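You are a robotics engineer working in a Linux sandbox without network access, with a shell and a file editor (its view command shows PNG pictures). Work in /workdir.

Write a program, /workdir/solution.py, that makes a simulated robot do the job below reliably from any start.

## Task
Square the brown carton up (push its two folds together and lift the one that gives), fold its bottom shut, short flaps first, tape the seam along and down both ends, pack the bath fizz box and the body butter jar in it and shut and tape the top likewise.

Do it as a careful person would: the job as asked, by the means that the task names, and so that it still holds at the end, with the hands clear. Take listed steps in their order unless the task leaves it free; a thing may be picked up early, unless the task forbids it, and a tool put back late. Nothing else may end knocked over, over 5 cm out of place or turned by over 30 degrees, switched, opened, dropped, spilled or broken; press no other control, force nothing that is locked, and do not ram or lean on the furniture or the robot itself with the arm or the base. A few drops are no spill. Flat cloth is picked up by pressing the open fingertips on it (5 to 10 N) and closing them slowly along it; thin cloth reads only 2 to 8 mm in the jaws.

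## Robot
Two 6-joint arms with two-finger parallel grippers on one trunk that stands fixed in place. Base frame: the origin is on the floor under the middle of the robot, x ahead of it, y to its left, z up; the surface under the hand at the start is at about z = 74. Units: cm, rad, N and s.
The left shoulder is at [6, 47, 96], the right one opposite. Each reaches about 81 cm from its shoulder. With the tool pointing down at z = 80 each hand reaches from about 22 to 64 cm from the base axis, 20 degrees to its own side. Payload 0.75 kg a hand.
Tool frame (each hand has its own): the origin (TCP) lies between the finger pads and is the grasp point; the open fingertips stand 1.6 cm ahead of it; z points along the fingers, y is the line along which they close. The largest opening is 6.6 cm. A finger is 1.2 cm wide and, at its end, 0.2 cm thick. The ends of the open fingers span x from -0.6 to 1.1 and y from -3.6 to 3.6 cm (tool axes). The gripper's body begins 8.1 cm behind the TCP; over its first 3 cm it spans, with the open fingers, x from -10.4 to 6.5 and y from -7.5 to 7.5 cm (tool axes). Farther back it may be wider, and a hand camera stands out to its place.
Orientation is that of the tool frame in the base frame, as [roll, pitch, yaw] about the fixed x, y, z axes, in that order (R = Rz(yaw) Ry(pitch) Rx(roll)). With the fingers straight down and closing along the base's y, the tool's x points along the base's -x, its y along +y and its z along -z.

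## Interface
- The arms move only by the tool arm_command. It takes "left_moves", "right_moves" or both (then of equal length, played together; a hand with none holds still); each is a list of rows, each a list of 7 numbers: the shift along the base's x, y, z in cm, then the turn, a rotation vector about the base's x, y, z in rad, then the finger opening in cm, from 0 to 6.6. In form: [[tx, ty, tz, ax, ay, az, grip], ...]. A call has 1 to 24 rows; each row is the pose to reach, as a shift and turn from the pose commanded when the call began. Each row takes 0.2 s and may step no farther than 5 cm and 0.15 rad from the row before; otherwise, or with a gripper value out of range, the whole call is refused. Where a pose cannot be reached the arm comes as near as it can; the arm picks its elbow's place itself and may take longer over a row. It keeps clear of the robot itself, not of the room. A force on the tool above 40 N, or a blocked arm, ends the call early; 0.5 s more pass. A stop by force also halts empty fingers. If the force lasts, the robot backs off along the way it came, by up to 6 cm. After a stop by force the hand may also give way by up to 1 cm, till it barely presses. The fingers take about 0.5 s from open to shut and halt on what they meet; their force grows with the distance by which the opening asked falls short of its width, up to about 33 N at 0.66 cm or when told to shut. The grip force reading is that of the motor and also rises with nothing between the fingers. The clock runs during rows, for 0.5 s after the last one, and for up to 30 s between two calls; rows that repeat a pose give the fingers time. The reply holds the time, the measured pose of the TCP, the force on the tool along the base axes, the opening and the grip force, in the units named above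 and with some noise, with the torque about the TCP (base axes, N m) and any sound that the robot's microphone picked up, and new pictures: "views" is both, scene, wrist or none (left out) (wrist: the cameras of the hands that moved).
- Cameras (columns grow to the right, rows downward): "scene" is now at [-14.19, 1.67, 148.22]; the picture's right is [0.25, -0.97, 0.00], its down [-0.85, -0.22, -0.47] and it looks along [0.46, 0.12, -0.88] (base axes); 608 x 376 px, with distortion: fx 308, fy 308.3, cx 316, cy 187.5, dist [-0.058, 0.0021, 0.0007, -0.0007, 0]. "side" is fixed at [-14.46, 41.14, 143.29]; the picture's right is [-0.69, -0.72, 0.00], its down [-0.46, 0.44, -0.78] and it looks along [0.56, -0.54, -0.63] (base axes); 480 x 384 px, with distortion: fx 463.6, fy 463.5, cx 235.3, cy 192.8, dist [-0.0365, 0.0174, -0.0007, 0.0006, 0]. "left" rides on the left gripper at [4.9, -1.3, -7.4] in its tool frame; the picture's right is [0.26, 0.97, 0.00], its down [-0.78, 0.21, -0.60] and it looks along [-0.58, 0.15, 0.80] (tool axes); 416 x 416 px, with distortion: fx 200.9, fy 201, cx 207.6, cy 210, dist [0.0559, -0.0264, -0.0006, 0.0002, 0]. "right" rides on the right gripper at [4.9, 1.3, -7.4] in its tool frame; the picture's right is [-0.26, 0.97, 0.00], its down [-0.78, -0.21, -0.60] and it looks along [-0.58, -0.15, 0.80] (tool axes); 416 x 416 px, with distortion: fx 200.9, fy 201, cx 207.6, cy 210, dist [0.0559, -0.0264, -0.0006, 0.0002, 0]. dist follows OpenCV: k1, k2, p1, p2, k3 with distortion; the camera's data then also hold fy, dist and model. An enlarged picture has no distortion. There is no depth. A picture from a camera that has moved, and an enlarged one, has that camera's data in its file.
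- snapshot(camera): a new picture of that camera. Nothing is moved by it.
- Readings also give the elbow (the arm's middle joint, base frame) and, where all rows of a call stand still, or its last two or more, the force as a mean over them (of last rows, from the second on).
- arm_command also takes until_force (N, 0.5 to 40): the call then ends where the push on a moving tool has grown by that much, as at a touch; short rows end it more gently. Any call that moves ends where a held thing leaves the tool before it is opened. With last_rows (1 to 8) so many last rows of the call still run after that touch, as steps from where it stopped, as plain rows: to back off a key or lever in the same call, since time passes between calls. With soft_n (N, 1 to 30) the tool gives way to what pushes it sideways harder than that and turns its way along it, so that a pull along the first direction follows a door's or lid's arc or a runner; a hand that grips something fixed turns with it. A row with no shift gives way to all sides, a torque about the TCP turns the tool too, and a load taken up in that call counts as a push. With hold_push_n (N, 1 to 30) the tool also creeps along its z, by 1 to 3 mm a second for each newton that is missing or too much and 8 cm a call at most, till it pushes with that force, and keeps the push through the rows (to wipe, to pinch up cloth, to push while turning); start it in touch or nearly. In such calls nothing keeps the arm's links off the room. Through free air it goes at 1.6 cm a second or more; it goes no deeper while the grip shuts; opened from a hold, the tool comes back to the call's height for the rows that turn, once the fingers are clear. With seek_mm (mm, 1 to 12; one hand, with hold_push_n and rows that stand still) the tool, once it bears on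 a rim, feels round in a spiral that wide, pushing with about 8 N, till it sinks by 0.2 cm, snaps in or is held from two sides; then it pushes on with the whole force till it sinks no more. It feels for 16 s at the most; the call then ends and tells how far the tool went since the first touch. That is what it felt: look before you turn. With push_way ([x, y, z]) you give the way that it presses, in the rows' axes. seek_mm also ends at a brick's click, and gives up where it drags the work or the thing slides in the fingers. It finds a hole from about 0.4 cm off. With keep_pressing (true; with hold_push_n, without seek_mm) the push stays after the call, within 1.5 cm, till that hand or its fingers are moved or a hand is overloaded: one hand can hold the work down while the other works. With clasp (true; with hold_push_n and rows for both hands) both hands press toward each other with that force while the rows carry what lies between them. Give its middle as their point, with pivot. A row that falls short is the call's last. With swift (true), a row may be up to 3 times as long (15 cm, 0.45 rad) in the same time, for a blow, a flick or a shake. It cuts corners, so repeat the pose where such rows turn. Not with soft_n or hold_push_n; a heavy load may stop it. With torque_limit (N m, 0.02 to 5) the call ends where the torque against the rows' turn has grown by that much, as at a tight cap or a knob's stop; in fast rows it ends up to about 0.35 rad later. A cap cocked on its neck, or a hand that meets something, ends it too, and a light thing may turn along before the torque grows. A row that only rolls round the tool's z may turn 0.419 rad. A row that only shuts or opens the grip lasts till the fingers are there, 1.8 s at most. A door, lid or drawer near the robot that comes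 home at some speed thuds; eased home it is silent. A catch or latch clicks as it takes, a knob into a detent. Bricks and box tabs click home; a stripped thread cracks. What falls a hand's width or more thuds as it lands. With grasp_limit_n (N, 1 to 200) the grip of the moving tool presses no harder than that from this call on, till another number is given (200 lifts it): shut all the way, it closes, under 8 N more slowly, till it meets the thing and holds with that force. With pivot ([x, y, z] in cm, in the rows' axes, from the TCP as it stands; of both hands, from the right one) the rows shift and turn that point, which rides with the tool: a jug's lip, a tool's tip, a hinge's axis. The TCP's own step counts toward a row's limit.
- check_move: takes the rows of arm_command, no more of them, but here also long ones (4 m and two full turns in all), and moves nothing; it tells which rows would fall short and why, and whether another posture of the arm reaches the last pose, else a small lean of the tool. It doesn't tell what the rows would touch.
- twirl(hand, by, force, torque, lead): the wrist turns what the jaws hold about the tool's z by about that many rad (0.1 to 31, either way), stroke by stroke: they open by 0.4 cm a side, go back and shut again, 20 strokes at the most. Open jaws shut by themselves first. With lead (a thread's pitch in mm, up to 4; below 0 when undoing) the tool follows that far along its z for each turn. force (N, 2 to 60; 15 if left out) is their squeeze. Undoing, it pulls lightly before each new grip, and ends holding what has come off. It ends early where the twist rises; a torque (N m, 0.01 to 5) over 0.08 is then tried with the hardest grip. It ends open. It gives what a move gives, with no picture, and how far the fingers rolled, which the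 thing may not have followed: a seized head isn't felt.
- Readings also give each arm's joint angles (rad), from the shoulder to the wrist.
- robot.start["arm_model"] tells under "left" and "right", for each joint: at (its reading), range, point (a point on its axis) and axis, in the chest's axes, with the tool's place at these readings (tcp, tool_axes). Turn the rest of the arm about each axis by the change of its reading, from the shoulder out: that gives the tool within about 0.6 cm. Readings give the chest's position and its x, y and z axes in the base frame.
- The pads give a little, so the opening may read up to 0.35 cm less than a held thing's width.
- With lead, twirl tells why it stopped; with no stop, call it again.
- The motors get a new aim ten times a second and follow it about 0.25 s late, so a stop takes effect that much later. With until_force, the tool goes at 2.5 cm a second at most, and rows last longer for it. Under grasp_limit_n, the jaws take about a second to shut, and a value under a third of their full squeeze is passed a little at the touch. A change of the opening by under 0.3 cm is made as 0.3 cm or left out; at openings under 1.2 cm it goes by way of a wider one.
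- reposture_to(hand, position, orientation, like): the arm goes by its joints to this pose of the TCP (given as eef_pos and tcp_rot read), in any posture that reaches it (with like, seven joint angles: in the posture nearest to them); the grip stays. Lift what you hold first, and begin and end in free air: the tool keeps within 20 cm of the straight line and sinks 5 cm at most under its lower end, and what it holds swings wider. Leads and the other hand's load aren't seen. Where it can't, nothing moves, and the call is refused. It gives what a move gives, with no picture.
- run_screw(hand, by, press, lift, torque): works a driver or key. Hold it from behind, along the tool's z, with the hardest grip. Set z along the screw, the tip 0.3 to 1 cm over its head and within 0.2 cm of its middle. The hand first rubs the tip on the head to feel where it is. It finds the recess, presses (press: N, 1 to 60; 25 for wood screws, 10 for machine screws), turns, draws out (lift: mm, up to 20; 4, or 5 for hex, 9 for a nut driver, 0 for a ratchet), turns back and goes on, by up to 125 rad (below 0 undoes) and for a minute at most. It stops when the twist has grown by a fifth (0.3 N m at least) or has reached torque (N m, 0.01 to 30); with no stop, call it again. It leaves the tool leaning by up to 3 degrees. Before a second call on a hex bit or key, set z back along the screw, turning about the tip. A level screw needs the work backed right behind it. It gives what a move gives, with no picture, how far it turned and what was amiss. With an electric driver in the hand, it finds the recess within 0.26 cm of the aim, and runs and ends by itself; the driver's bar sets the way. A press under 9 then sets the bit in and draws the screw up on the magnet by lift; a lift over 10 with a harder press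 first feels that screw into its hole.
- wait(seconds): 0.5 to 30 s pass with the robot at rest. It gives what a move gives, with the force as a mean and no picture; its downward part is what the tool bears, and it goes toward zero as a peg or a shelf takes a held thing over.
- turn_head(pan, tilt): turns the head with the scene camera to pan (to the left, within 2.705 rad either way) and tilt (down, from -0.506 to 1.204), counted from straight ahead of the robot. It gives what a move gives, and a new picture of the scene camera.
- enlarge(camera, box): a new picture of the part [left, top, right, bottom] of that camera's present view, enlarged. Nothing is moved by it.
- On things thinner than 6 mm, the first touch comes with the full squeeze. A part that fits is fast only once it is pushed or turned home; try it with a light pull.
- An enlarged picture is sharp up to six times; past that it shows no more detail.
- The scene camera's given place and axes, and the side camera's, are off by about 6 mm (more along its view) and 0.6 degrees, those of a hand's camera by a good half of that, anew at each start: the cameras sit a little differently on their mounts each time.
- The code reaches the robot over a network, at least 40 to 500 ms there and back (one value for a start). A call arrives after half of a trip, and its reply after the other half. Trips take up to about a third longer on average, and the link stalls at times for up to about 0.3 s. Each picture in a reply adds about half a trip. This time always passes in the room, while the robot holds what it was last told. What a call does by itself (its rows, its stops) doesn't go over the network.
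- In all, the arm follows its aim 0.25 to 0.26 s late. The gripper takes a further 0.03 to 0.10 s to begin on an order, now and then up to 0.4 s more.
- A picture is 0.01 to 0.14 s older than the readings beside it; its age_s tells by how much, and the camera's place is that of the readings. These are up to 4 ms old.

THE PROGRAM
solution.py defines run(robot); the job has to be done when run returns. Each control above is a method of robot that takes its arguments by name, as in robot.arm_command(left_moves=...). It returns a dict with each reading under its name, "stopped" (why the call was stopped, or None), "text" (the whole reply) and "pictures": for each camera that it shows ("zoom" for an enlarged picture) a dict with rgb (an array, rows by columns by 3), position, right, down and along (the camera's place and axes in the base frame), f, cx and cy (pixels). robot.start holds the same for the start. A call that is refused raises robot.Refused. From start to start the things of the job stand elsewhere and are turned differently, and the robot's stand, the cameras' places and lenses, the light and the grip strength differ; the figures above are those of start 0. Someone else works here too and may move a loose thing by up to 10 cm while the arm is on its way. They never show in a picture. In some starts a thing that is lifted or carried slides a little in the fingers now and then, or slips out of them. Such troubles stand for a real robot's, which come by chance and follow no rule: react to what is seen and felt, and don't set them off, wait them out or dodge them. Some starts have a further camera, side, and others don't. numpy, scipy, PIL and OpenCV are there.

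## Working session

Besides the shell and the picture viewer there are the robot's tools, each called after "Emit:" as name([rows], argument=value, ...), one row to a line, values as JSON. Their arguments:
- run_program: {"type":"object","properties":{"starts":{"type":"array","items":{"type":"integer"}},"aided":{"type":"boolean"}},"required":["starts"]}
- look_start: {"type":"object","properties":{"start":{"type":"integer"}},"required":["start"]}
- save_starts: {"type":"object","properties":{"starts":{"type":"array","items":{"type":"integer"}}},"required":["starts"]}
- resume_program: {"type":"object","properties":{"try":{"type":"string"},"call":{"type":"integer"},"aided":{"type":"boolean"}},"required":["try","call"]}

Start 0 reads:
clock: 0.0
left_eef_pos: [33.09, 12.67, 101.12]
left_tcp_rot: [3.131, -0.009, 3.141]
left_force: [-0.4, -0.3, 0.9]
left_ft_torque: [0.05, -0.01, -0.02]
left_opening: 6.59
left_gripper_force: 0.1
left_joint angles: [0.902, 0.283, 0.0, 1.356, 0.0, 1.517, 0.901]
left_elbow: [14.7, 36.02, 123.22]
right_eef_pos: [37.15, -19.13, 100.93]
right_tcp_rot: [-3.135, -0.01, -3.14]
right_force: [0.2, 0.3, -0.4]
right_ft_torque: [0.03, -0.03, -0.03]
right_opening: 6.59
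right_gripper_force: 0.0
right_joint angles: [0.73, 0.215, 0.0, 1.461, 0.002, 1.478, 0.728]
right_elbow: [15.08, -38.89, 124.01]
chest position: [0.0, 0.01, 95.99]
chest axes: [[1.0, 0.0004, 0.0], [-0.0004, 1.0, 0.0], [0.0, 0.0, 1.0]]
head pan, tilt: [0.251, 1.08]
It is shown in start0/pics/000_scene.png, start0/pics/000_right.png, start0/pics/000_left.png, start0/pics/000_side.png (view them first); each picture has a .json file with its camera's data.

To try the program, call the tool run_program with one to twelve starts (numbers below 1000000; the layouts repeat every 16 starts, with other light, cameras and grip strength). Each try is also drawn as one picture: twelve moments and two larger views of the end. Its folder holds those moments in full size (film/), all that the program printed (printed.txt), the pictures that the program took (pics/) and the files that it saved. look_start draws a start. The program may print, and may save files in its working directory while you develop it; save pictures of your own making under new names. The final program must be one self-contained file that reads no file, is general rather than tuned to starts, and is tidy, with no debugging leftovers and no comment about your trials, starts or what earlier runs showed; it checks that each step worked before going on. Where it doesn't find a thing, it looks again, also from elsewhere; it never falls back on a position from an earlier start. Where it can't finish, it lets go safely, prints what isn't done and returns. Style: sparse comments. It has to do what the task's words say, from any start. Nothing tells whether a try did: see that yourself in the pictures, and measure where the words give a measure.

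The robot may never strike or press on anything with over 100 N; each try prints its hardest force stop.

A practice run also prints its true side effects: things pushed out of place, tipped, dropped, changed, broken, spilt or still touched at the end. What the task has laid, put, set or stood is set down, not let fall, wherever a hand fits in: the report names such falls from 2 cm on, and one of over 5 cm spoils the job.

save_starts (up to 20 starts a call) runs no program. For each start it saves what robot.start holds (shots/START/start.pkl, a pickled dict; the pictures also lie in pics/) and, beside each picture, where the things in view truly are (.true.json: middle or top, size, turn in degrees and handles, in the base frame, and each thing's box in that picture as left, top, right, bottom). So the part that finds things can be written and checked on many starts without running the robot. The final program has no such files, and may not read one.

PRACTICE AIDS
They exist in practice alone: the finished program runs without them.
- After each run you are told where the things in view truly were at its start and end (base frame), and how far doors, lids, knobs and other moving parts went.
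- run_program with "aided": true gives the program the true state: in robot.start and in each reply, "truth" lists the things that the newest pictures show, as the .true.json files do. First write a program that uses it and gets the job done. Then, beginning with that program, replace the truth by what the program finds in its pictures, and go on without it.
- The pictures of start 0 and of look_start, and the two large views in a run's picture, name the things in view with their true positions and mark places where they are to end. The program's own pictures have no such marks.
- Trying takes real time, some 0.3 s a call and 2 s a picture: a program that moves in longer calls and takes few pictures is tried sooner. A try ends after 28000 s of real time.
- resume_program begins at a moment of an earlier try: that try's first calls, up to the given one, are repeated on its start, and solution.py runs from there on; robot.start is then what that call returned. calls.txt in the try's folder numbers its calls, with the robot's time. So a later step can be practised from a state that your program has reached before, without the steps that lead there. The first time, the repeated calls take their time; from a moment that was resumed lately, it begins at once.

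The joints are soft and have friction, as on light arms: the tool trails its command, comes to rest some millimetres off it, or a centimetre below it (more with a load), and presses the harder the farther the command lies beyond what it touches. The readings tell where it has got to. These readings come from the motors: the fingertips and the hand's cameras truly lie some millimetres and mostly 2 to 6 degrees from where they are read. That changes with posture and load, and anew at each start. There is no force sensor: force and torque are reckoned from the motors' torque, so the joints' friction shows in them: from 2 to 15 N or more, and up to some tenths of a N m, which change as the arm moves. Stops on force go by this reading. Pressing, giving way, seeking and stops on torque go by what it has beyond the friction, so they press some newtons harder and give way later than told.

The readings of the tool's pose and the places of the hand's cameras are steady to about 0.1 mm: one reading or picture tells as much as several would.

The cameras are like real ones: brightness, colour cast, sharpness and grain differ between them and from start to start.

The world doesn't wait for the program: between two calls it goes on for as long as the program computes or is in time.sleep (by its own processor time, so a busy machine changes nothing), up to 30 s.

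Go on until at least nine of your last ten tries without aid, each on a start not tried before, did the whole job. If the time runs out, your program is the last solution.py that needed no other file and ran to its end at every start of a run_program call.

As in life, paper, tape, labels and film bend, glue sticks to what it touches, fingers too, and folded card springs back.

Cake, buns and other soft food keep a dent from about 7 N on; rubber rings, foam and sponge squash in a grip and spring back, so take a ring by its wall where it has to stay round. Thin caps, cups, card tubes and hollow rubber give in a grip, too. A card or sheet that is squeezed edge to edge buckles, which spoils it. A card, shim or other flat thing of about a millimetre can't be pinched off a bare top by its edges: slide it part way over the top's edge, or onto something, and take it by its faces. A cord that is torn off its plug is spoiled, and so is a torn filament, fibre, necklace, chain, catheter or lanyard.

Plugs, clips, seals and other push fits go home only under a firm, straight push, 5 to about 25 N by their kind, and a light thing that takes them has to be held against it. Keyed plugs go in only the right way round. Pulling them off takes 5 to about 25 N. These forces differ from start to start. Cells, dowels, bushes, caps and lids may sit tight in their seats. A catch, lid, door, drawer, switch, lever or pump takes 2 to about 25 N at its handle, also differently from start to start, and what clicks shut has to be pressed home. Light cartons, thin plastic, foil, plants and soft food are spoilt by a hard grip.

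```bash
cd /workdir; ls -laR . | head -50; for f in start0/pics/*.json; do echo $f; cat $f; echo; done; nproc; free -g; python3 -c "import numpy, scipy, cv2, PIL; print(numpy.__version__, scipy.__version__, cv2.__version__, PIL.__version__)"; pip list 2>/dev/null
```

```text
.:
total 16
drwxr-xr-x  4 agent agent 4096 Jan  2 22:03 .
drwxr-xr-x 22 root  root  4096 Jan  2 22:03 ..
drwxr-xr-x  2 agent agent 4096 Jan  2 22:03 pics
drwxr-xr-x  3 agent agent 4096 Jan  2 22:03 start0

./pics:
total 8
drwxr-xr-x 2 agent agent 4096 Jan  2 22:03 .
drwxr-xr-x 4 agent agent 4096 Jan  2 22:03 ..

./start0:
total 12
drwxr-xr-x 3 agent agent 4096 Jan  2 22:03 .
drwxr-xr-x 4 agent agent 4096 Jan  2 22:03 ..
drwxr-xr-x 2 agent agent 4096 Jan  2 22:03 pics

./start0/pics:
total 1192
drwxr-xr-x 2 agent agent   4096 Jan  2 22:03 .
drwxr-xr-x 3 agent agent   4096 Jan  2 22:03 ..
-rw-r--r-- 1 agent agent    274 Jan  1  1970 000_left.json
-rw-r--r-- 1 agent agent 272918 Jan  1  1970 000_left.png
-rw-r--r-- 1 agent agent    278 Jan  1  1970 000_right.json
-rw-r--r-- 1 agent agent 289958 Jan  1  1970 000_right.png
-rw-r--r-- 1 agent agent    272 Jan  1  1970 000_scene.json
-rw-r--r-- 1 agent agent 319734 Jan  1  1970 000_scene.png
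-rw-r--r-- 1 agent agent    276 Jan  1  1970 000_side.json
-rw-r--r-- 1 agent agent 303489 Jan  1  1970 000_side.png
start0/pics/000_left.json
{"position": [28.19, 11.25, 108.57], "right": [-0.2549, 0.9669, 0.0126], "down": [0.7803, 0.1979, 0.5933], "along": [0.5711, 0.161, -0.8049], "f": 200.9, "cx": 207.6, "cy": 210.0, "fy": 201.0, "dist": [0.0559, -0.0264, -0.0006, 0.0002, 0], "model": "radial", "age_s": 0.093}
start0/pics/000_right.json
{"position": [32.44, -17.79, 108.37], "right": [0.2556, 0.9667, -0.0094], "down": [0.7815, -0.2008, 0.5908], "along": [0.5693, -0.1583, -0.8068], "f": 200.9, "cx": 207.6, "cy": 210.0, "fy": 201.0, "dist": [0.0559, -0.0264, -0.0006, 0.0002, 0], "model": "radial", "age_s": 0.095}
start0/pics/000_scene.json
{"position": [-14.19, 1.67, 148.22], "right": [0.2483, -0.9687, 0.0], "down": [-0.8545, -0.219, -0.4711], "along": [0.4563, 0.117, -0.8821], "f": 308.0, "cx": 316.0, "cy": 187.5, "fy": 308.3, "dist": [-0.058, 0.0021, 0.0007, -0.0007, 0], "model": "radial", "age_s": 0.104}
start0/pics/000_side.json
{"position": [-14.46, 41.14, 143.29], "right": [-0.6931, -0.7208, 0.0], "down": [-0.4551, 0.4376, -0.7755], "along": [0.559, -0.5375, -0.6313], "f": 463.6, "cx": 235.3, "cy": 192.8, "fy": 463.5, "dist": [-0.0365, 0.0174, -0.0007, 0.0006, 0], "model": "radial", "age_s": 0.088}
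2
               total        used        free      shared  buff/cache   available
Mem:               3           0           3           0           0           3
Swap:              0           0           0
2.3.5 1.16.1 4.12.0 12.3.0
```

View /workdir/start0/pics/000_scene.png

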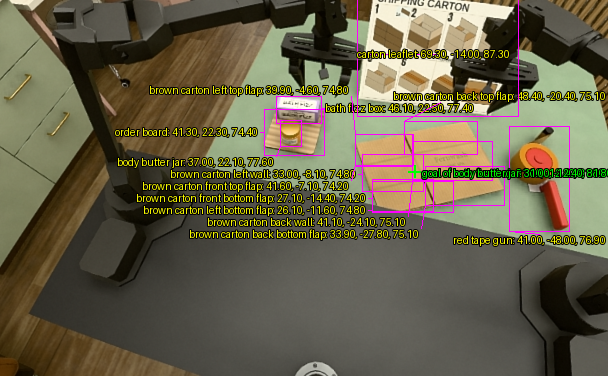

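View /workdir/start0/pics/000_side.png

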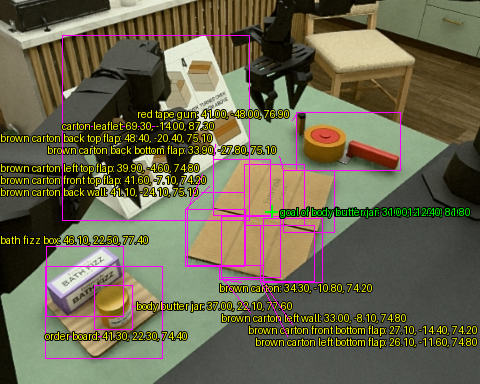

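View /workdir/start0/pics/000_left.png

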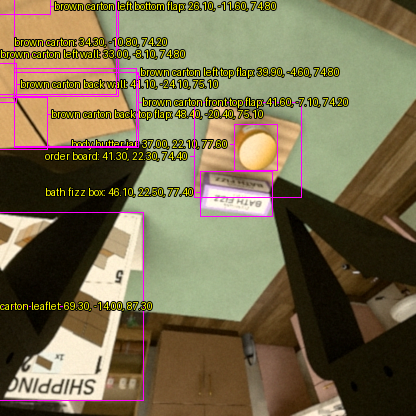

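View /workdir/start0/pics/000_right.png

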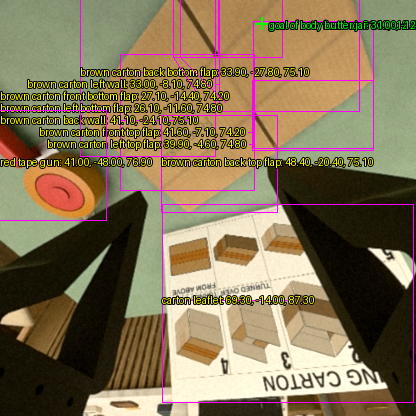

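Emit:
save_starts(starts=[0,1,2,3,4,5,6,7,8,9,10,11,12,13,14,15])

```text
shots/0: start.pkl, pics/000_scene.true.json, pics/000_right.true.json, pics/000_left.true.json, pics/000_side.true.json
shots/1: start.pkl, pics/000_scene.true.json, pics/000_right.true.json, pics/000_left.true.json, pics/000_side.true.json
shots/2: start.pkl, pics/000_scene.true.json, pics/000_right.true.json, pics/000_left.true.json, pics/000_side.true.json
shots/3: start.pkl, pics/000_scene.true.json, pics/000_right.true.json, pics/000_left.true.json, pics/000_side.true.json
shots/4: start.pkl, pics/000_scene.true.json, pics/000_right.true.json, pics/000_left.true.json, pics/000_side.true.json
shots/5: start.pkl, pics/000_scene.true.json, pics/000_right.true.json, pics/000_left.true.json, pics/000_side.true.json
shots/6: start.pkl, pics/000_scene.true.json, pics/000_right.true.json, pics/000_left.true.json, pics/000_side.true.json
shots/7: start.pkl, pics/000_scene.true.json, pics/000_right.true.json, pics/000_left.true.json, pics/000_side.true.json
shots/8: start.pkl, pics/000_scene.true.json, pics/000_right.true.json, pics/000_left.true.json, pics/000_side.true.json
shots/9: start.pkl, pics/000_scene.true.json, pics/000_right.true.json, pics/000_left.true.json, pics/000_side.true.json
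shots/10: start.pkl, pics/000_scene.true.json, pics/000_right.true.json, pics/000_left.true.json, pics/000_side.true.json
shots/11: start.pkl, pics/000_scene.true.json, pics/000_right.true.json, pics/000_left.true.json, pics/000_side.true.json
shots/12: start.pkl, pics/000_scene.true.json, pics/000_right.true.json, pics/000_left.true.json, pics/000_side.true.json
shots/13: start.pkl, pics/000_scene.true.json, pics/000_right.true.json, pics/000_left.true.json, pics/000_side.true.json
shots/14: start.pkl, pics/000_scene.true.json, pics/000_right.true.json, pics/000_left.true.json, pics/000_side.true.json
shots/15: start.pkl, pics/000_scene.true.json, pics/000_right.true.json, pics/000_left.true.json, pics/000_side.true.json
```

```bash
cd /workdir; ls shots/0 shots/0/pics; python3 -c "
import json
d=json.load(open('shots/0/pics/000_scene.true.json'))
for t in (d if isinstance(d,list) else d.items()): print(t)
"; python3 -c "
import pickle
d=pickle.load(open('shots/0/start.pkl','rb'))
for k,v in d.items():
    if k=='pictures':
        for c,p in v.items(): print(c,{a:(b if a!='rgb' else b.shape) for a,b in p.items()})
    else: print(k,':',v)
"
```

```text
shots/0:
pics
start.pkl

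shots/0/pics:
000_left.json
000_left.png
000_left.true.json
000_right.json
000_right.png
000_right.true.json
000_scene.json
000_scene.png
000_scene.true.json
000_side.json
000_side.png
000_side.true.json
('time_s', 0.0)
('things', [{'name': 'brown carton', 'centre': [34.3, -10.8, 74.2], 'size': [21.0, 8.6, 0.4], 'yaw': -63.0, 'tilt': 0, 'foot_top_z': [74.0, 74.3]}, {'name': 'bath fizz box', 'centre': [46.1, 22.5, 77.4], 'size': [12.5, 4.8, 5.0], 'yaw': -85.0, 'tilt': 0, 'foot_top_z': [74.9, 79.9], 'box': [276, 96, 321, 123]}, {'name': 'brown carton inside', 'top': [31.0, -12.4, 81.8], 'size': [19.8, 13.8], 'yaw': -63.0}, {'name': 'body butter jar', 'centre': [37.0, 22.1, 77.6], 'size': [5.7, 5.7, 5.4], 'yaw': -88.0, 'tilt': 0, 'foot_top_z': [74.9, 80.3], 'box': [280, 120, 301, 146]}, {'name': 'brown carton back wall', 'centre': [41.1, -24.1, 75.1], 'moves': 'turns', 'axis': [-0.89, -0.45, 0.0], 'pivot': [45.9, -33.5, 74.9], 'now': 178.0, 'shut_open': [90.0, 0.0], 'box': [412, 141, 492, 180]}, {'name': 'brown carton back bottom flap', 'centre': [33.9, -27.8, 75.1], 'handles': [[32.7, -32.2, 75.1]], 'moves': 'turns', 'axis': [0.45, -0.89, 0.0], 'pivot': [37.3, -26.1, 75.1], 'now': 0.0, 'shut_open': [90.0, 0.0], 'box': [425, 166, 504, 205]}, {'name': 'brown carton back top flap', 'centre': [48.4, -20.4, 75.1], 'handles': [[51.0, -19.1, 75.1]], 'moves': 'turns', 'axis': [-0.45, 0.89, 0.0], 'pivot': [45.0, -22.2, 75.1], 'now': 0.0, 'shut_open': [90.0, 0.0], 'box': [404, 121, 477, 154]}, {'name': 'brown carton left wall', 'centre': [33.0, -8.1, 74.8], 'moves': 'turns', 'axis': [-0.89, -0.45, 0.0], 'pivot': [36.4, -14.8, 74.9], 'now': 2.0, 'shut_open': [90.0, 0.0], 'box': [362, 154, 423, 191]}, {'name': 'brown carton front bottom flap', 'centre': [27.1, -14.4, 74.2], 'handles':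 [[22.9, -12.8, 74.2]], 'moves': 'turns', 'axis': [-0.45, 0.89, 0.0], 'pivot': [30.5, -12.7, 74.2], 'now': 0.0, 'shut_open': [90.0, 0.0], 'box': [372, 181, 453, 212]}, {'name': 'brown carton left bottom flap', 'centre': [26.1, -11.6, 74.8], 'handles': [[24.5, -15.1, 74.9]], 'moves': 'turns', 'axis': [0.45, -0.89, 0.03], 'pivot': [29.5, -9.9, 74.8], 'now': 0.0, 'shut_open': [90.0, 0.0], 'box': [372, 179, 433, 211]}, {'name': 'order board', 'centre': [41.3, 22.3, 74.4], 'size': [15.0, 17.0, 0.9], 'yaw': -88.0, 'tilt': 0, 'foot_top_z': [74.0, 74.9], 'box': [264, 109, 324, 155]}, {'name': 'brown carton front top flap', 'centre': [41.6, -7.1, 74.2], 'handles': [[44.2, -5.7, 74.2]], 'moves': 'turns', 'axis': [0.45, -0.89, 0.0], 'pivot': [38.2, -8.8, 74.2], 'now': 0.0, 'shut_open': [90.0, 0.0], 'box': [355, 134, 413, 165]}, {'name': 'brown carton left top flap', 'centre': [39.9, -4.6, 74.8], 'handles': [[42.5, -3.2, 74.8]], 'moves': 'turns', 'axis': [-0.45, 0.89, -0.03], 'pivot': [36.5, -6.3, 74.8], 'now': 0.0, 'shut_open': [90.0, 0.0], 'box': [355, 134, 412, 166]}, {'name': 'carton leaflet', 'centre': [69.3, -14.0, 87.3], 'size': [42.0, 19.3, 26.5], 'yaw': -85.0, 'tilt': 0, 'foot_top_z': [74.0, 100.5], 'box': [357, -10, 518, 116]}, {'name': 'red tape gun', 'centre': [41.0, -48.0, 76.9], 'size': [30.7, 12.5, 5.8], 'yaw': 10.0, 'tilt': 0, 'foot_top_z': [74.0, 79.8], 'handles': [[32.1, -51.3, 76.9]], 'box': [509, 126, 569, 231]}])
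stopped : None
text : clock: 0.0
left_eef_pos: [33.09, 12.67, 101.12]
left_tcp_rot: [3.131, -0.009, 3.141]
left_force: [-0.4, -0.3, 0.9]
left_ft_torque: [0.05, -0.01, -0.02]
left_opening: 6.59
left_gripper_force: 0.1
left_joint angles: [0.902, 0.283, 0.0, 1.356, 0.0, 1.517, 0.901]
left_elbow: [14.7, 36.02, 123.22]
right_eef_pos: [37.15, -19.13, 100.93]
right_tcp_rot: [-3.135, -0.01, -3.14]
right_force: [0.2, 0.3, -0.4]
right_ft_torque: [0.03, -0.03, -0.03]
right_opening: 6.59
right_gripper_force: 0.0
right_joint angles: [0.73, 0.215, 0.0, 1.461, 0.002, 1.478, 0.728]
right_elbow: [15.08, -38.89, 124.01]
chest position: [0.0, 0.01, 95.99]
chest axes: [[1.0, 0.0004, 0.0], [-0.0004, 1.0, 0.0], [0.0, 0.0, 1.0]]
head pan, tilt: [0.251, 1.08]
clock : 0.0
left_eef_pos : [33.09, 12.67, 101.12]
left_tcp_rot : [3.131, -0.009, 3.141]
left_force : [-0.4, -0.3, 0.9]
left_ft_torque : [0.05, -0.01, -0.02]
left_opening : 6.59
left_gripper_force : 0.1
left_joint angles : [0.902, 0.283, 0.0, 1.356, 0.0, 1.517, 0.901]
left_elbow : [14.7, 36.02, 123.22]
right_eef_pos : [37.15, -19.13, 100.93]
right_tcp_rot : [-3.135, -0.01, -3.14]
right_force : [0.2, 0.3, -0.4]
right_ft_torque : [0.03, -0.03, -0.03]
right_opening : 6.59
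right_gripper_force : 0.0
right_joint angles : [0.73, 0.215, 0.0, 1.461, 0.002, 1.478, 0.728]
right_elbow : [15.08, -38.89, 124.01]
chest position : [0.0, 0.01, 95.99]
chest axes : [[1.0, 0.0004, 0.0], [-0.0004, 1.0, 0.0], [0.0, 0.0, 1.0]]
head pan, tilt : [0.251, 1.08]
scene {'position': array([-14.19,   1.67, 148.22]), 'right': array([ 0.2483, -0.9687,  0.    ]), 'down': array([-0.8545, -0.219 , -0.4711]), 'along': array([ 0.4563,  0.117 , -0.8821]), 'f': 308.0, 'cx': 316.0, 'cy': 187.5, 'fy': 308.3, 'dist': array([-0.058 ,  0.0021,  0.0007, -0.0007,  0.    ]), 'model': 'radial', 'age_s': 0.104, 'rgb': (376, 608, 3)}
right {'position': array([ 32.44, -17.79, 108.37]), 'right': array([ 0.2556,  0.9667, -0.0094]), 'down': array([ 0.7815, -0.2008,  0.5908]), 'along': array([ 0.5693, -0.1583, -0.8068]), 'f': 200.9, 'cx': 207.6, 'cy': 210.0, 'fy': 201.0, 'dist': array([ 0.0559, -0.0264, -0.0006,  0.0002,  0.    ]), 'model': 'radial', 'age_s': 0.095, 'rgb': (416, 416, 3)}
left {'position': array([ 28.19,  11.25, 108.57]), 'right': array([-0.2549,  0.9669,  0.0126]), 'down': array([0.7803, 0.1979, 0.5933]), 'along': array([ 0.5711,  0.161 , -0.8049]), 'f': 200.9, 'cx': 207.6, 'cy': 210.0, 'fy': 201.0, 'dist': array([ 0.0559, -0.0264, -0.0006,  0.0002,  0.    ]), 'model': 'radial', 'age_s': 0.093, 'rgb': (416, 416, 3)}
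side {'position': array([-14.46,  41.14, 143.29]), 'right': array([-0.6931, -0.7208,  0.    ]), 'down': array([-0.4551,  0.4376, -0.7755]), 'along': array([ 0.559 , -0.5375, -0.6313]), 'f': 463.6, 'cx': 235.3, 'cy': 192.8, 'fy': 463.5, 'dist': array([-0.0365,  0.0174, -0.0007,  0.0006,  0.    ]), 'model': 'radial', 'age_s': 0.088, 'rgb': (384, 480, 3)}
arm_model : {'left': {'at': [0.90268, 0.28239, 0.00017, 1.35699, 0.0, 1.51634, 0.90129], 'range': [[-3.05433, 3.05433], [-1.81514, 1.22173], [0.0, 0.0], [0.03491, 3.10669], [-3.05433, 3.05433], [-1.8326, 2.19911], [-3.05433, 3.05433]], 'point': [[6.0, 47.0, -4.81], [6.0, 47.0, 0.0], [6.0, 47.0, 0.0], [14.72, 35.95, 27.15], [27.09, 20.29, 25.78], [33.27, 12.46, 25.1], [33.17, 12.57, 14.62]], 'axis': [[0.0, 0.0, -1.0], [0.7849, 0.6196, 0.0], [0.0, 0.0, 0.0], [0.7849, 0.6196, 0.0], [-0.6181, 0.7831, 0.0685], [0.7849, 0.6196, -0.0001], [0.0088, -0.011, 0.9999]], 'slides': [False, False, False, False, False, False, False], 'tcp': [33.1, 12.68, 5.12], 'tool_axes': [[-1.0, 0.0004, 0.008], [0.0005, 0.9999, 0.011], [-0.008, 0.011, -0.9999]]}, 'right': {'at': [0.7292, 0.21485, 0.00017, 1.46084, 0.00175, 1.47882, 0.7271], 'range': [[-3.05433, 3.05433], [-1.81514, 1.22173], [0.0, 0.0], [0.03491, 3.10669], [-3.05433, 3.05433], [-1.8326, 2.19911], [-3.05433, 3.05433]], 'point': [[6.0, -47.0, -4.8], [6.0, -47.0, 0.0], [6.0, -47.0, 0.0], [15.11, -38.86, 28.04], [29.94, -25.61, 25.95], [37.36, -18.98, 24.9], [37.24, -19.06, 14.43]], 'axis': [[0.0, 0.0, 1.0], [-0.6663, 0.7457, 0.0], [0.0, 0.0, 0.0], [-0.6663, 0.7457, 0.0], [0.7416, 0.6626, -0.1047], [-0.6661, 0.7458, 0.0017], [-0.0109, -0.0074, -0.9999]], 'slides': [False, False, False, False, False, False, False], 'tcp': [37.15, -19.13, 4.93], 'tool_axes': [[-0.9999, -0.0011, 0.0101], [-0.0012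, 1.0, -0.0074], [-0.0101, -0.0074, -0.9999]]}}
```

```bash
cd /workdir; python3 -c "
from PIL import Image
ims=[Image.open(f'shots/{i}/pics/000_scene.png') for i in range(16)]
print([i.size for i in ims])
for k in range(2):
    W=Image.new('RGB',(608*3,376*3))
    for j,im in enumerate(ims[k*8:k*8+8]): W.paste(im,((j%3)*608,(j//3)*376))
    W.save(f'pics/all{k}.png')
"
```

```text
[(608, 376), (608, 376), (608, 376), (608, 376), (608, 376), (608, 376), (608, 376), (608, 376), (608, 376), (608, 376), (608, 376), (608, 376), (608, 376), (608, 376), (608, 376), (608, 376)]
```

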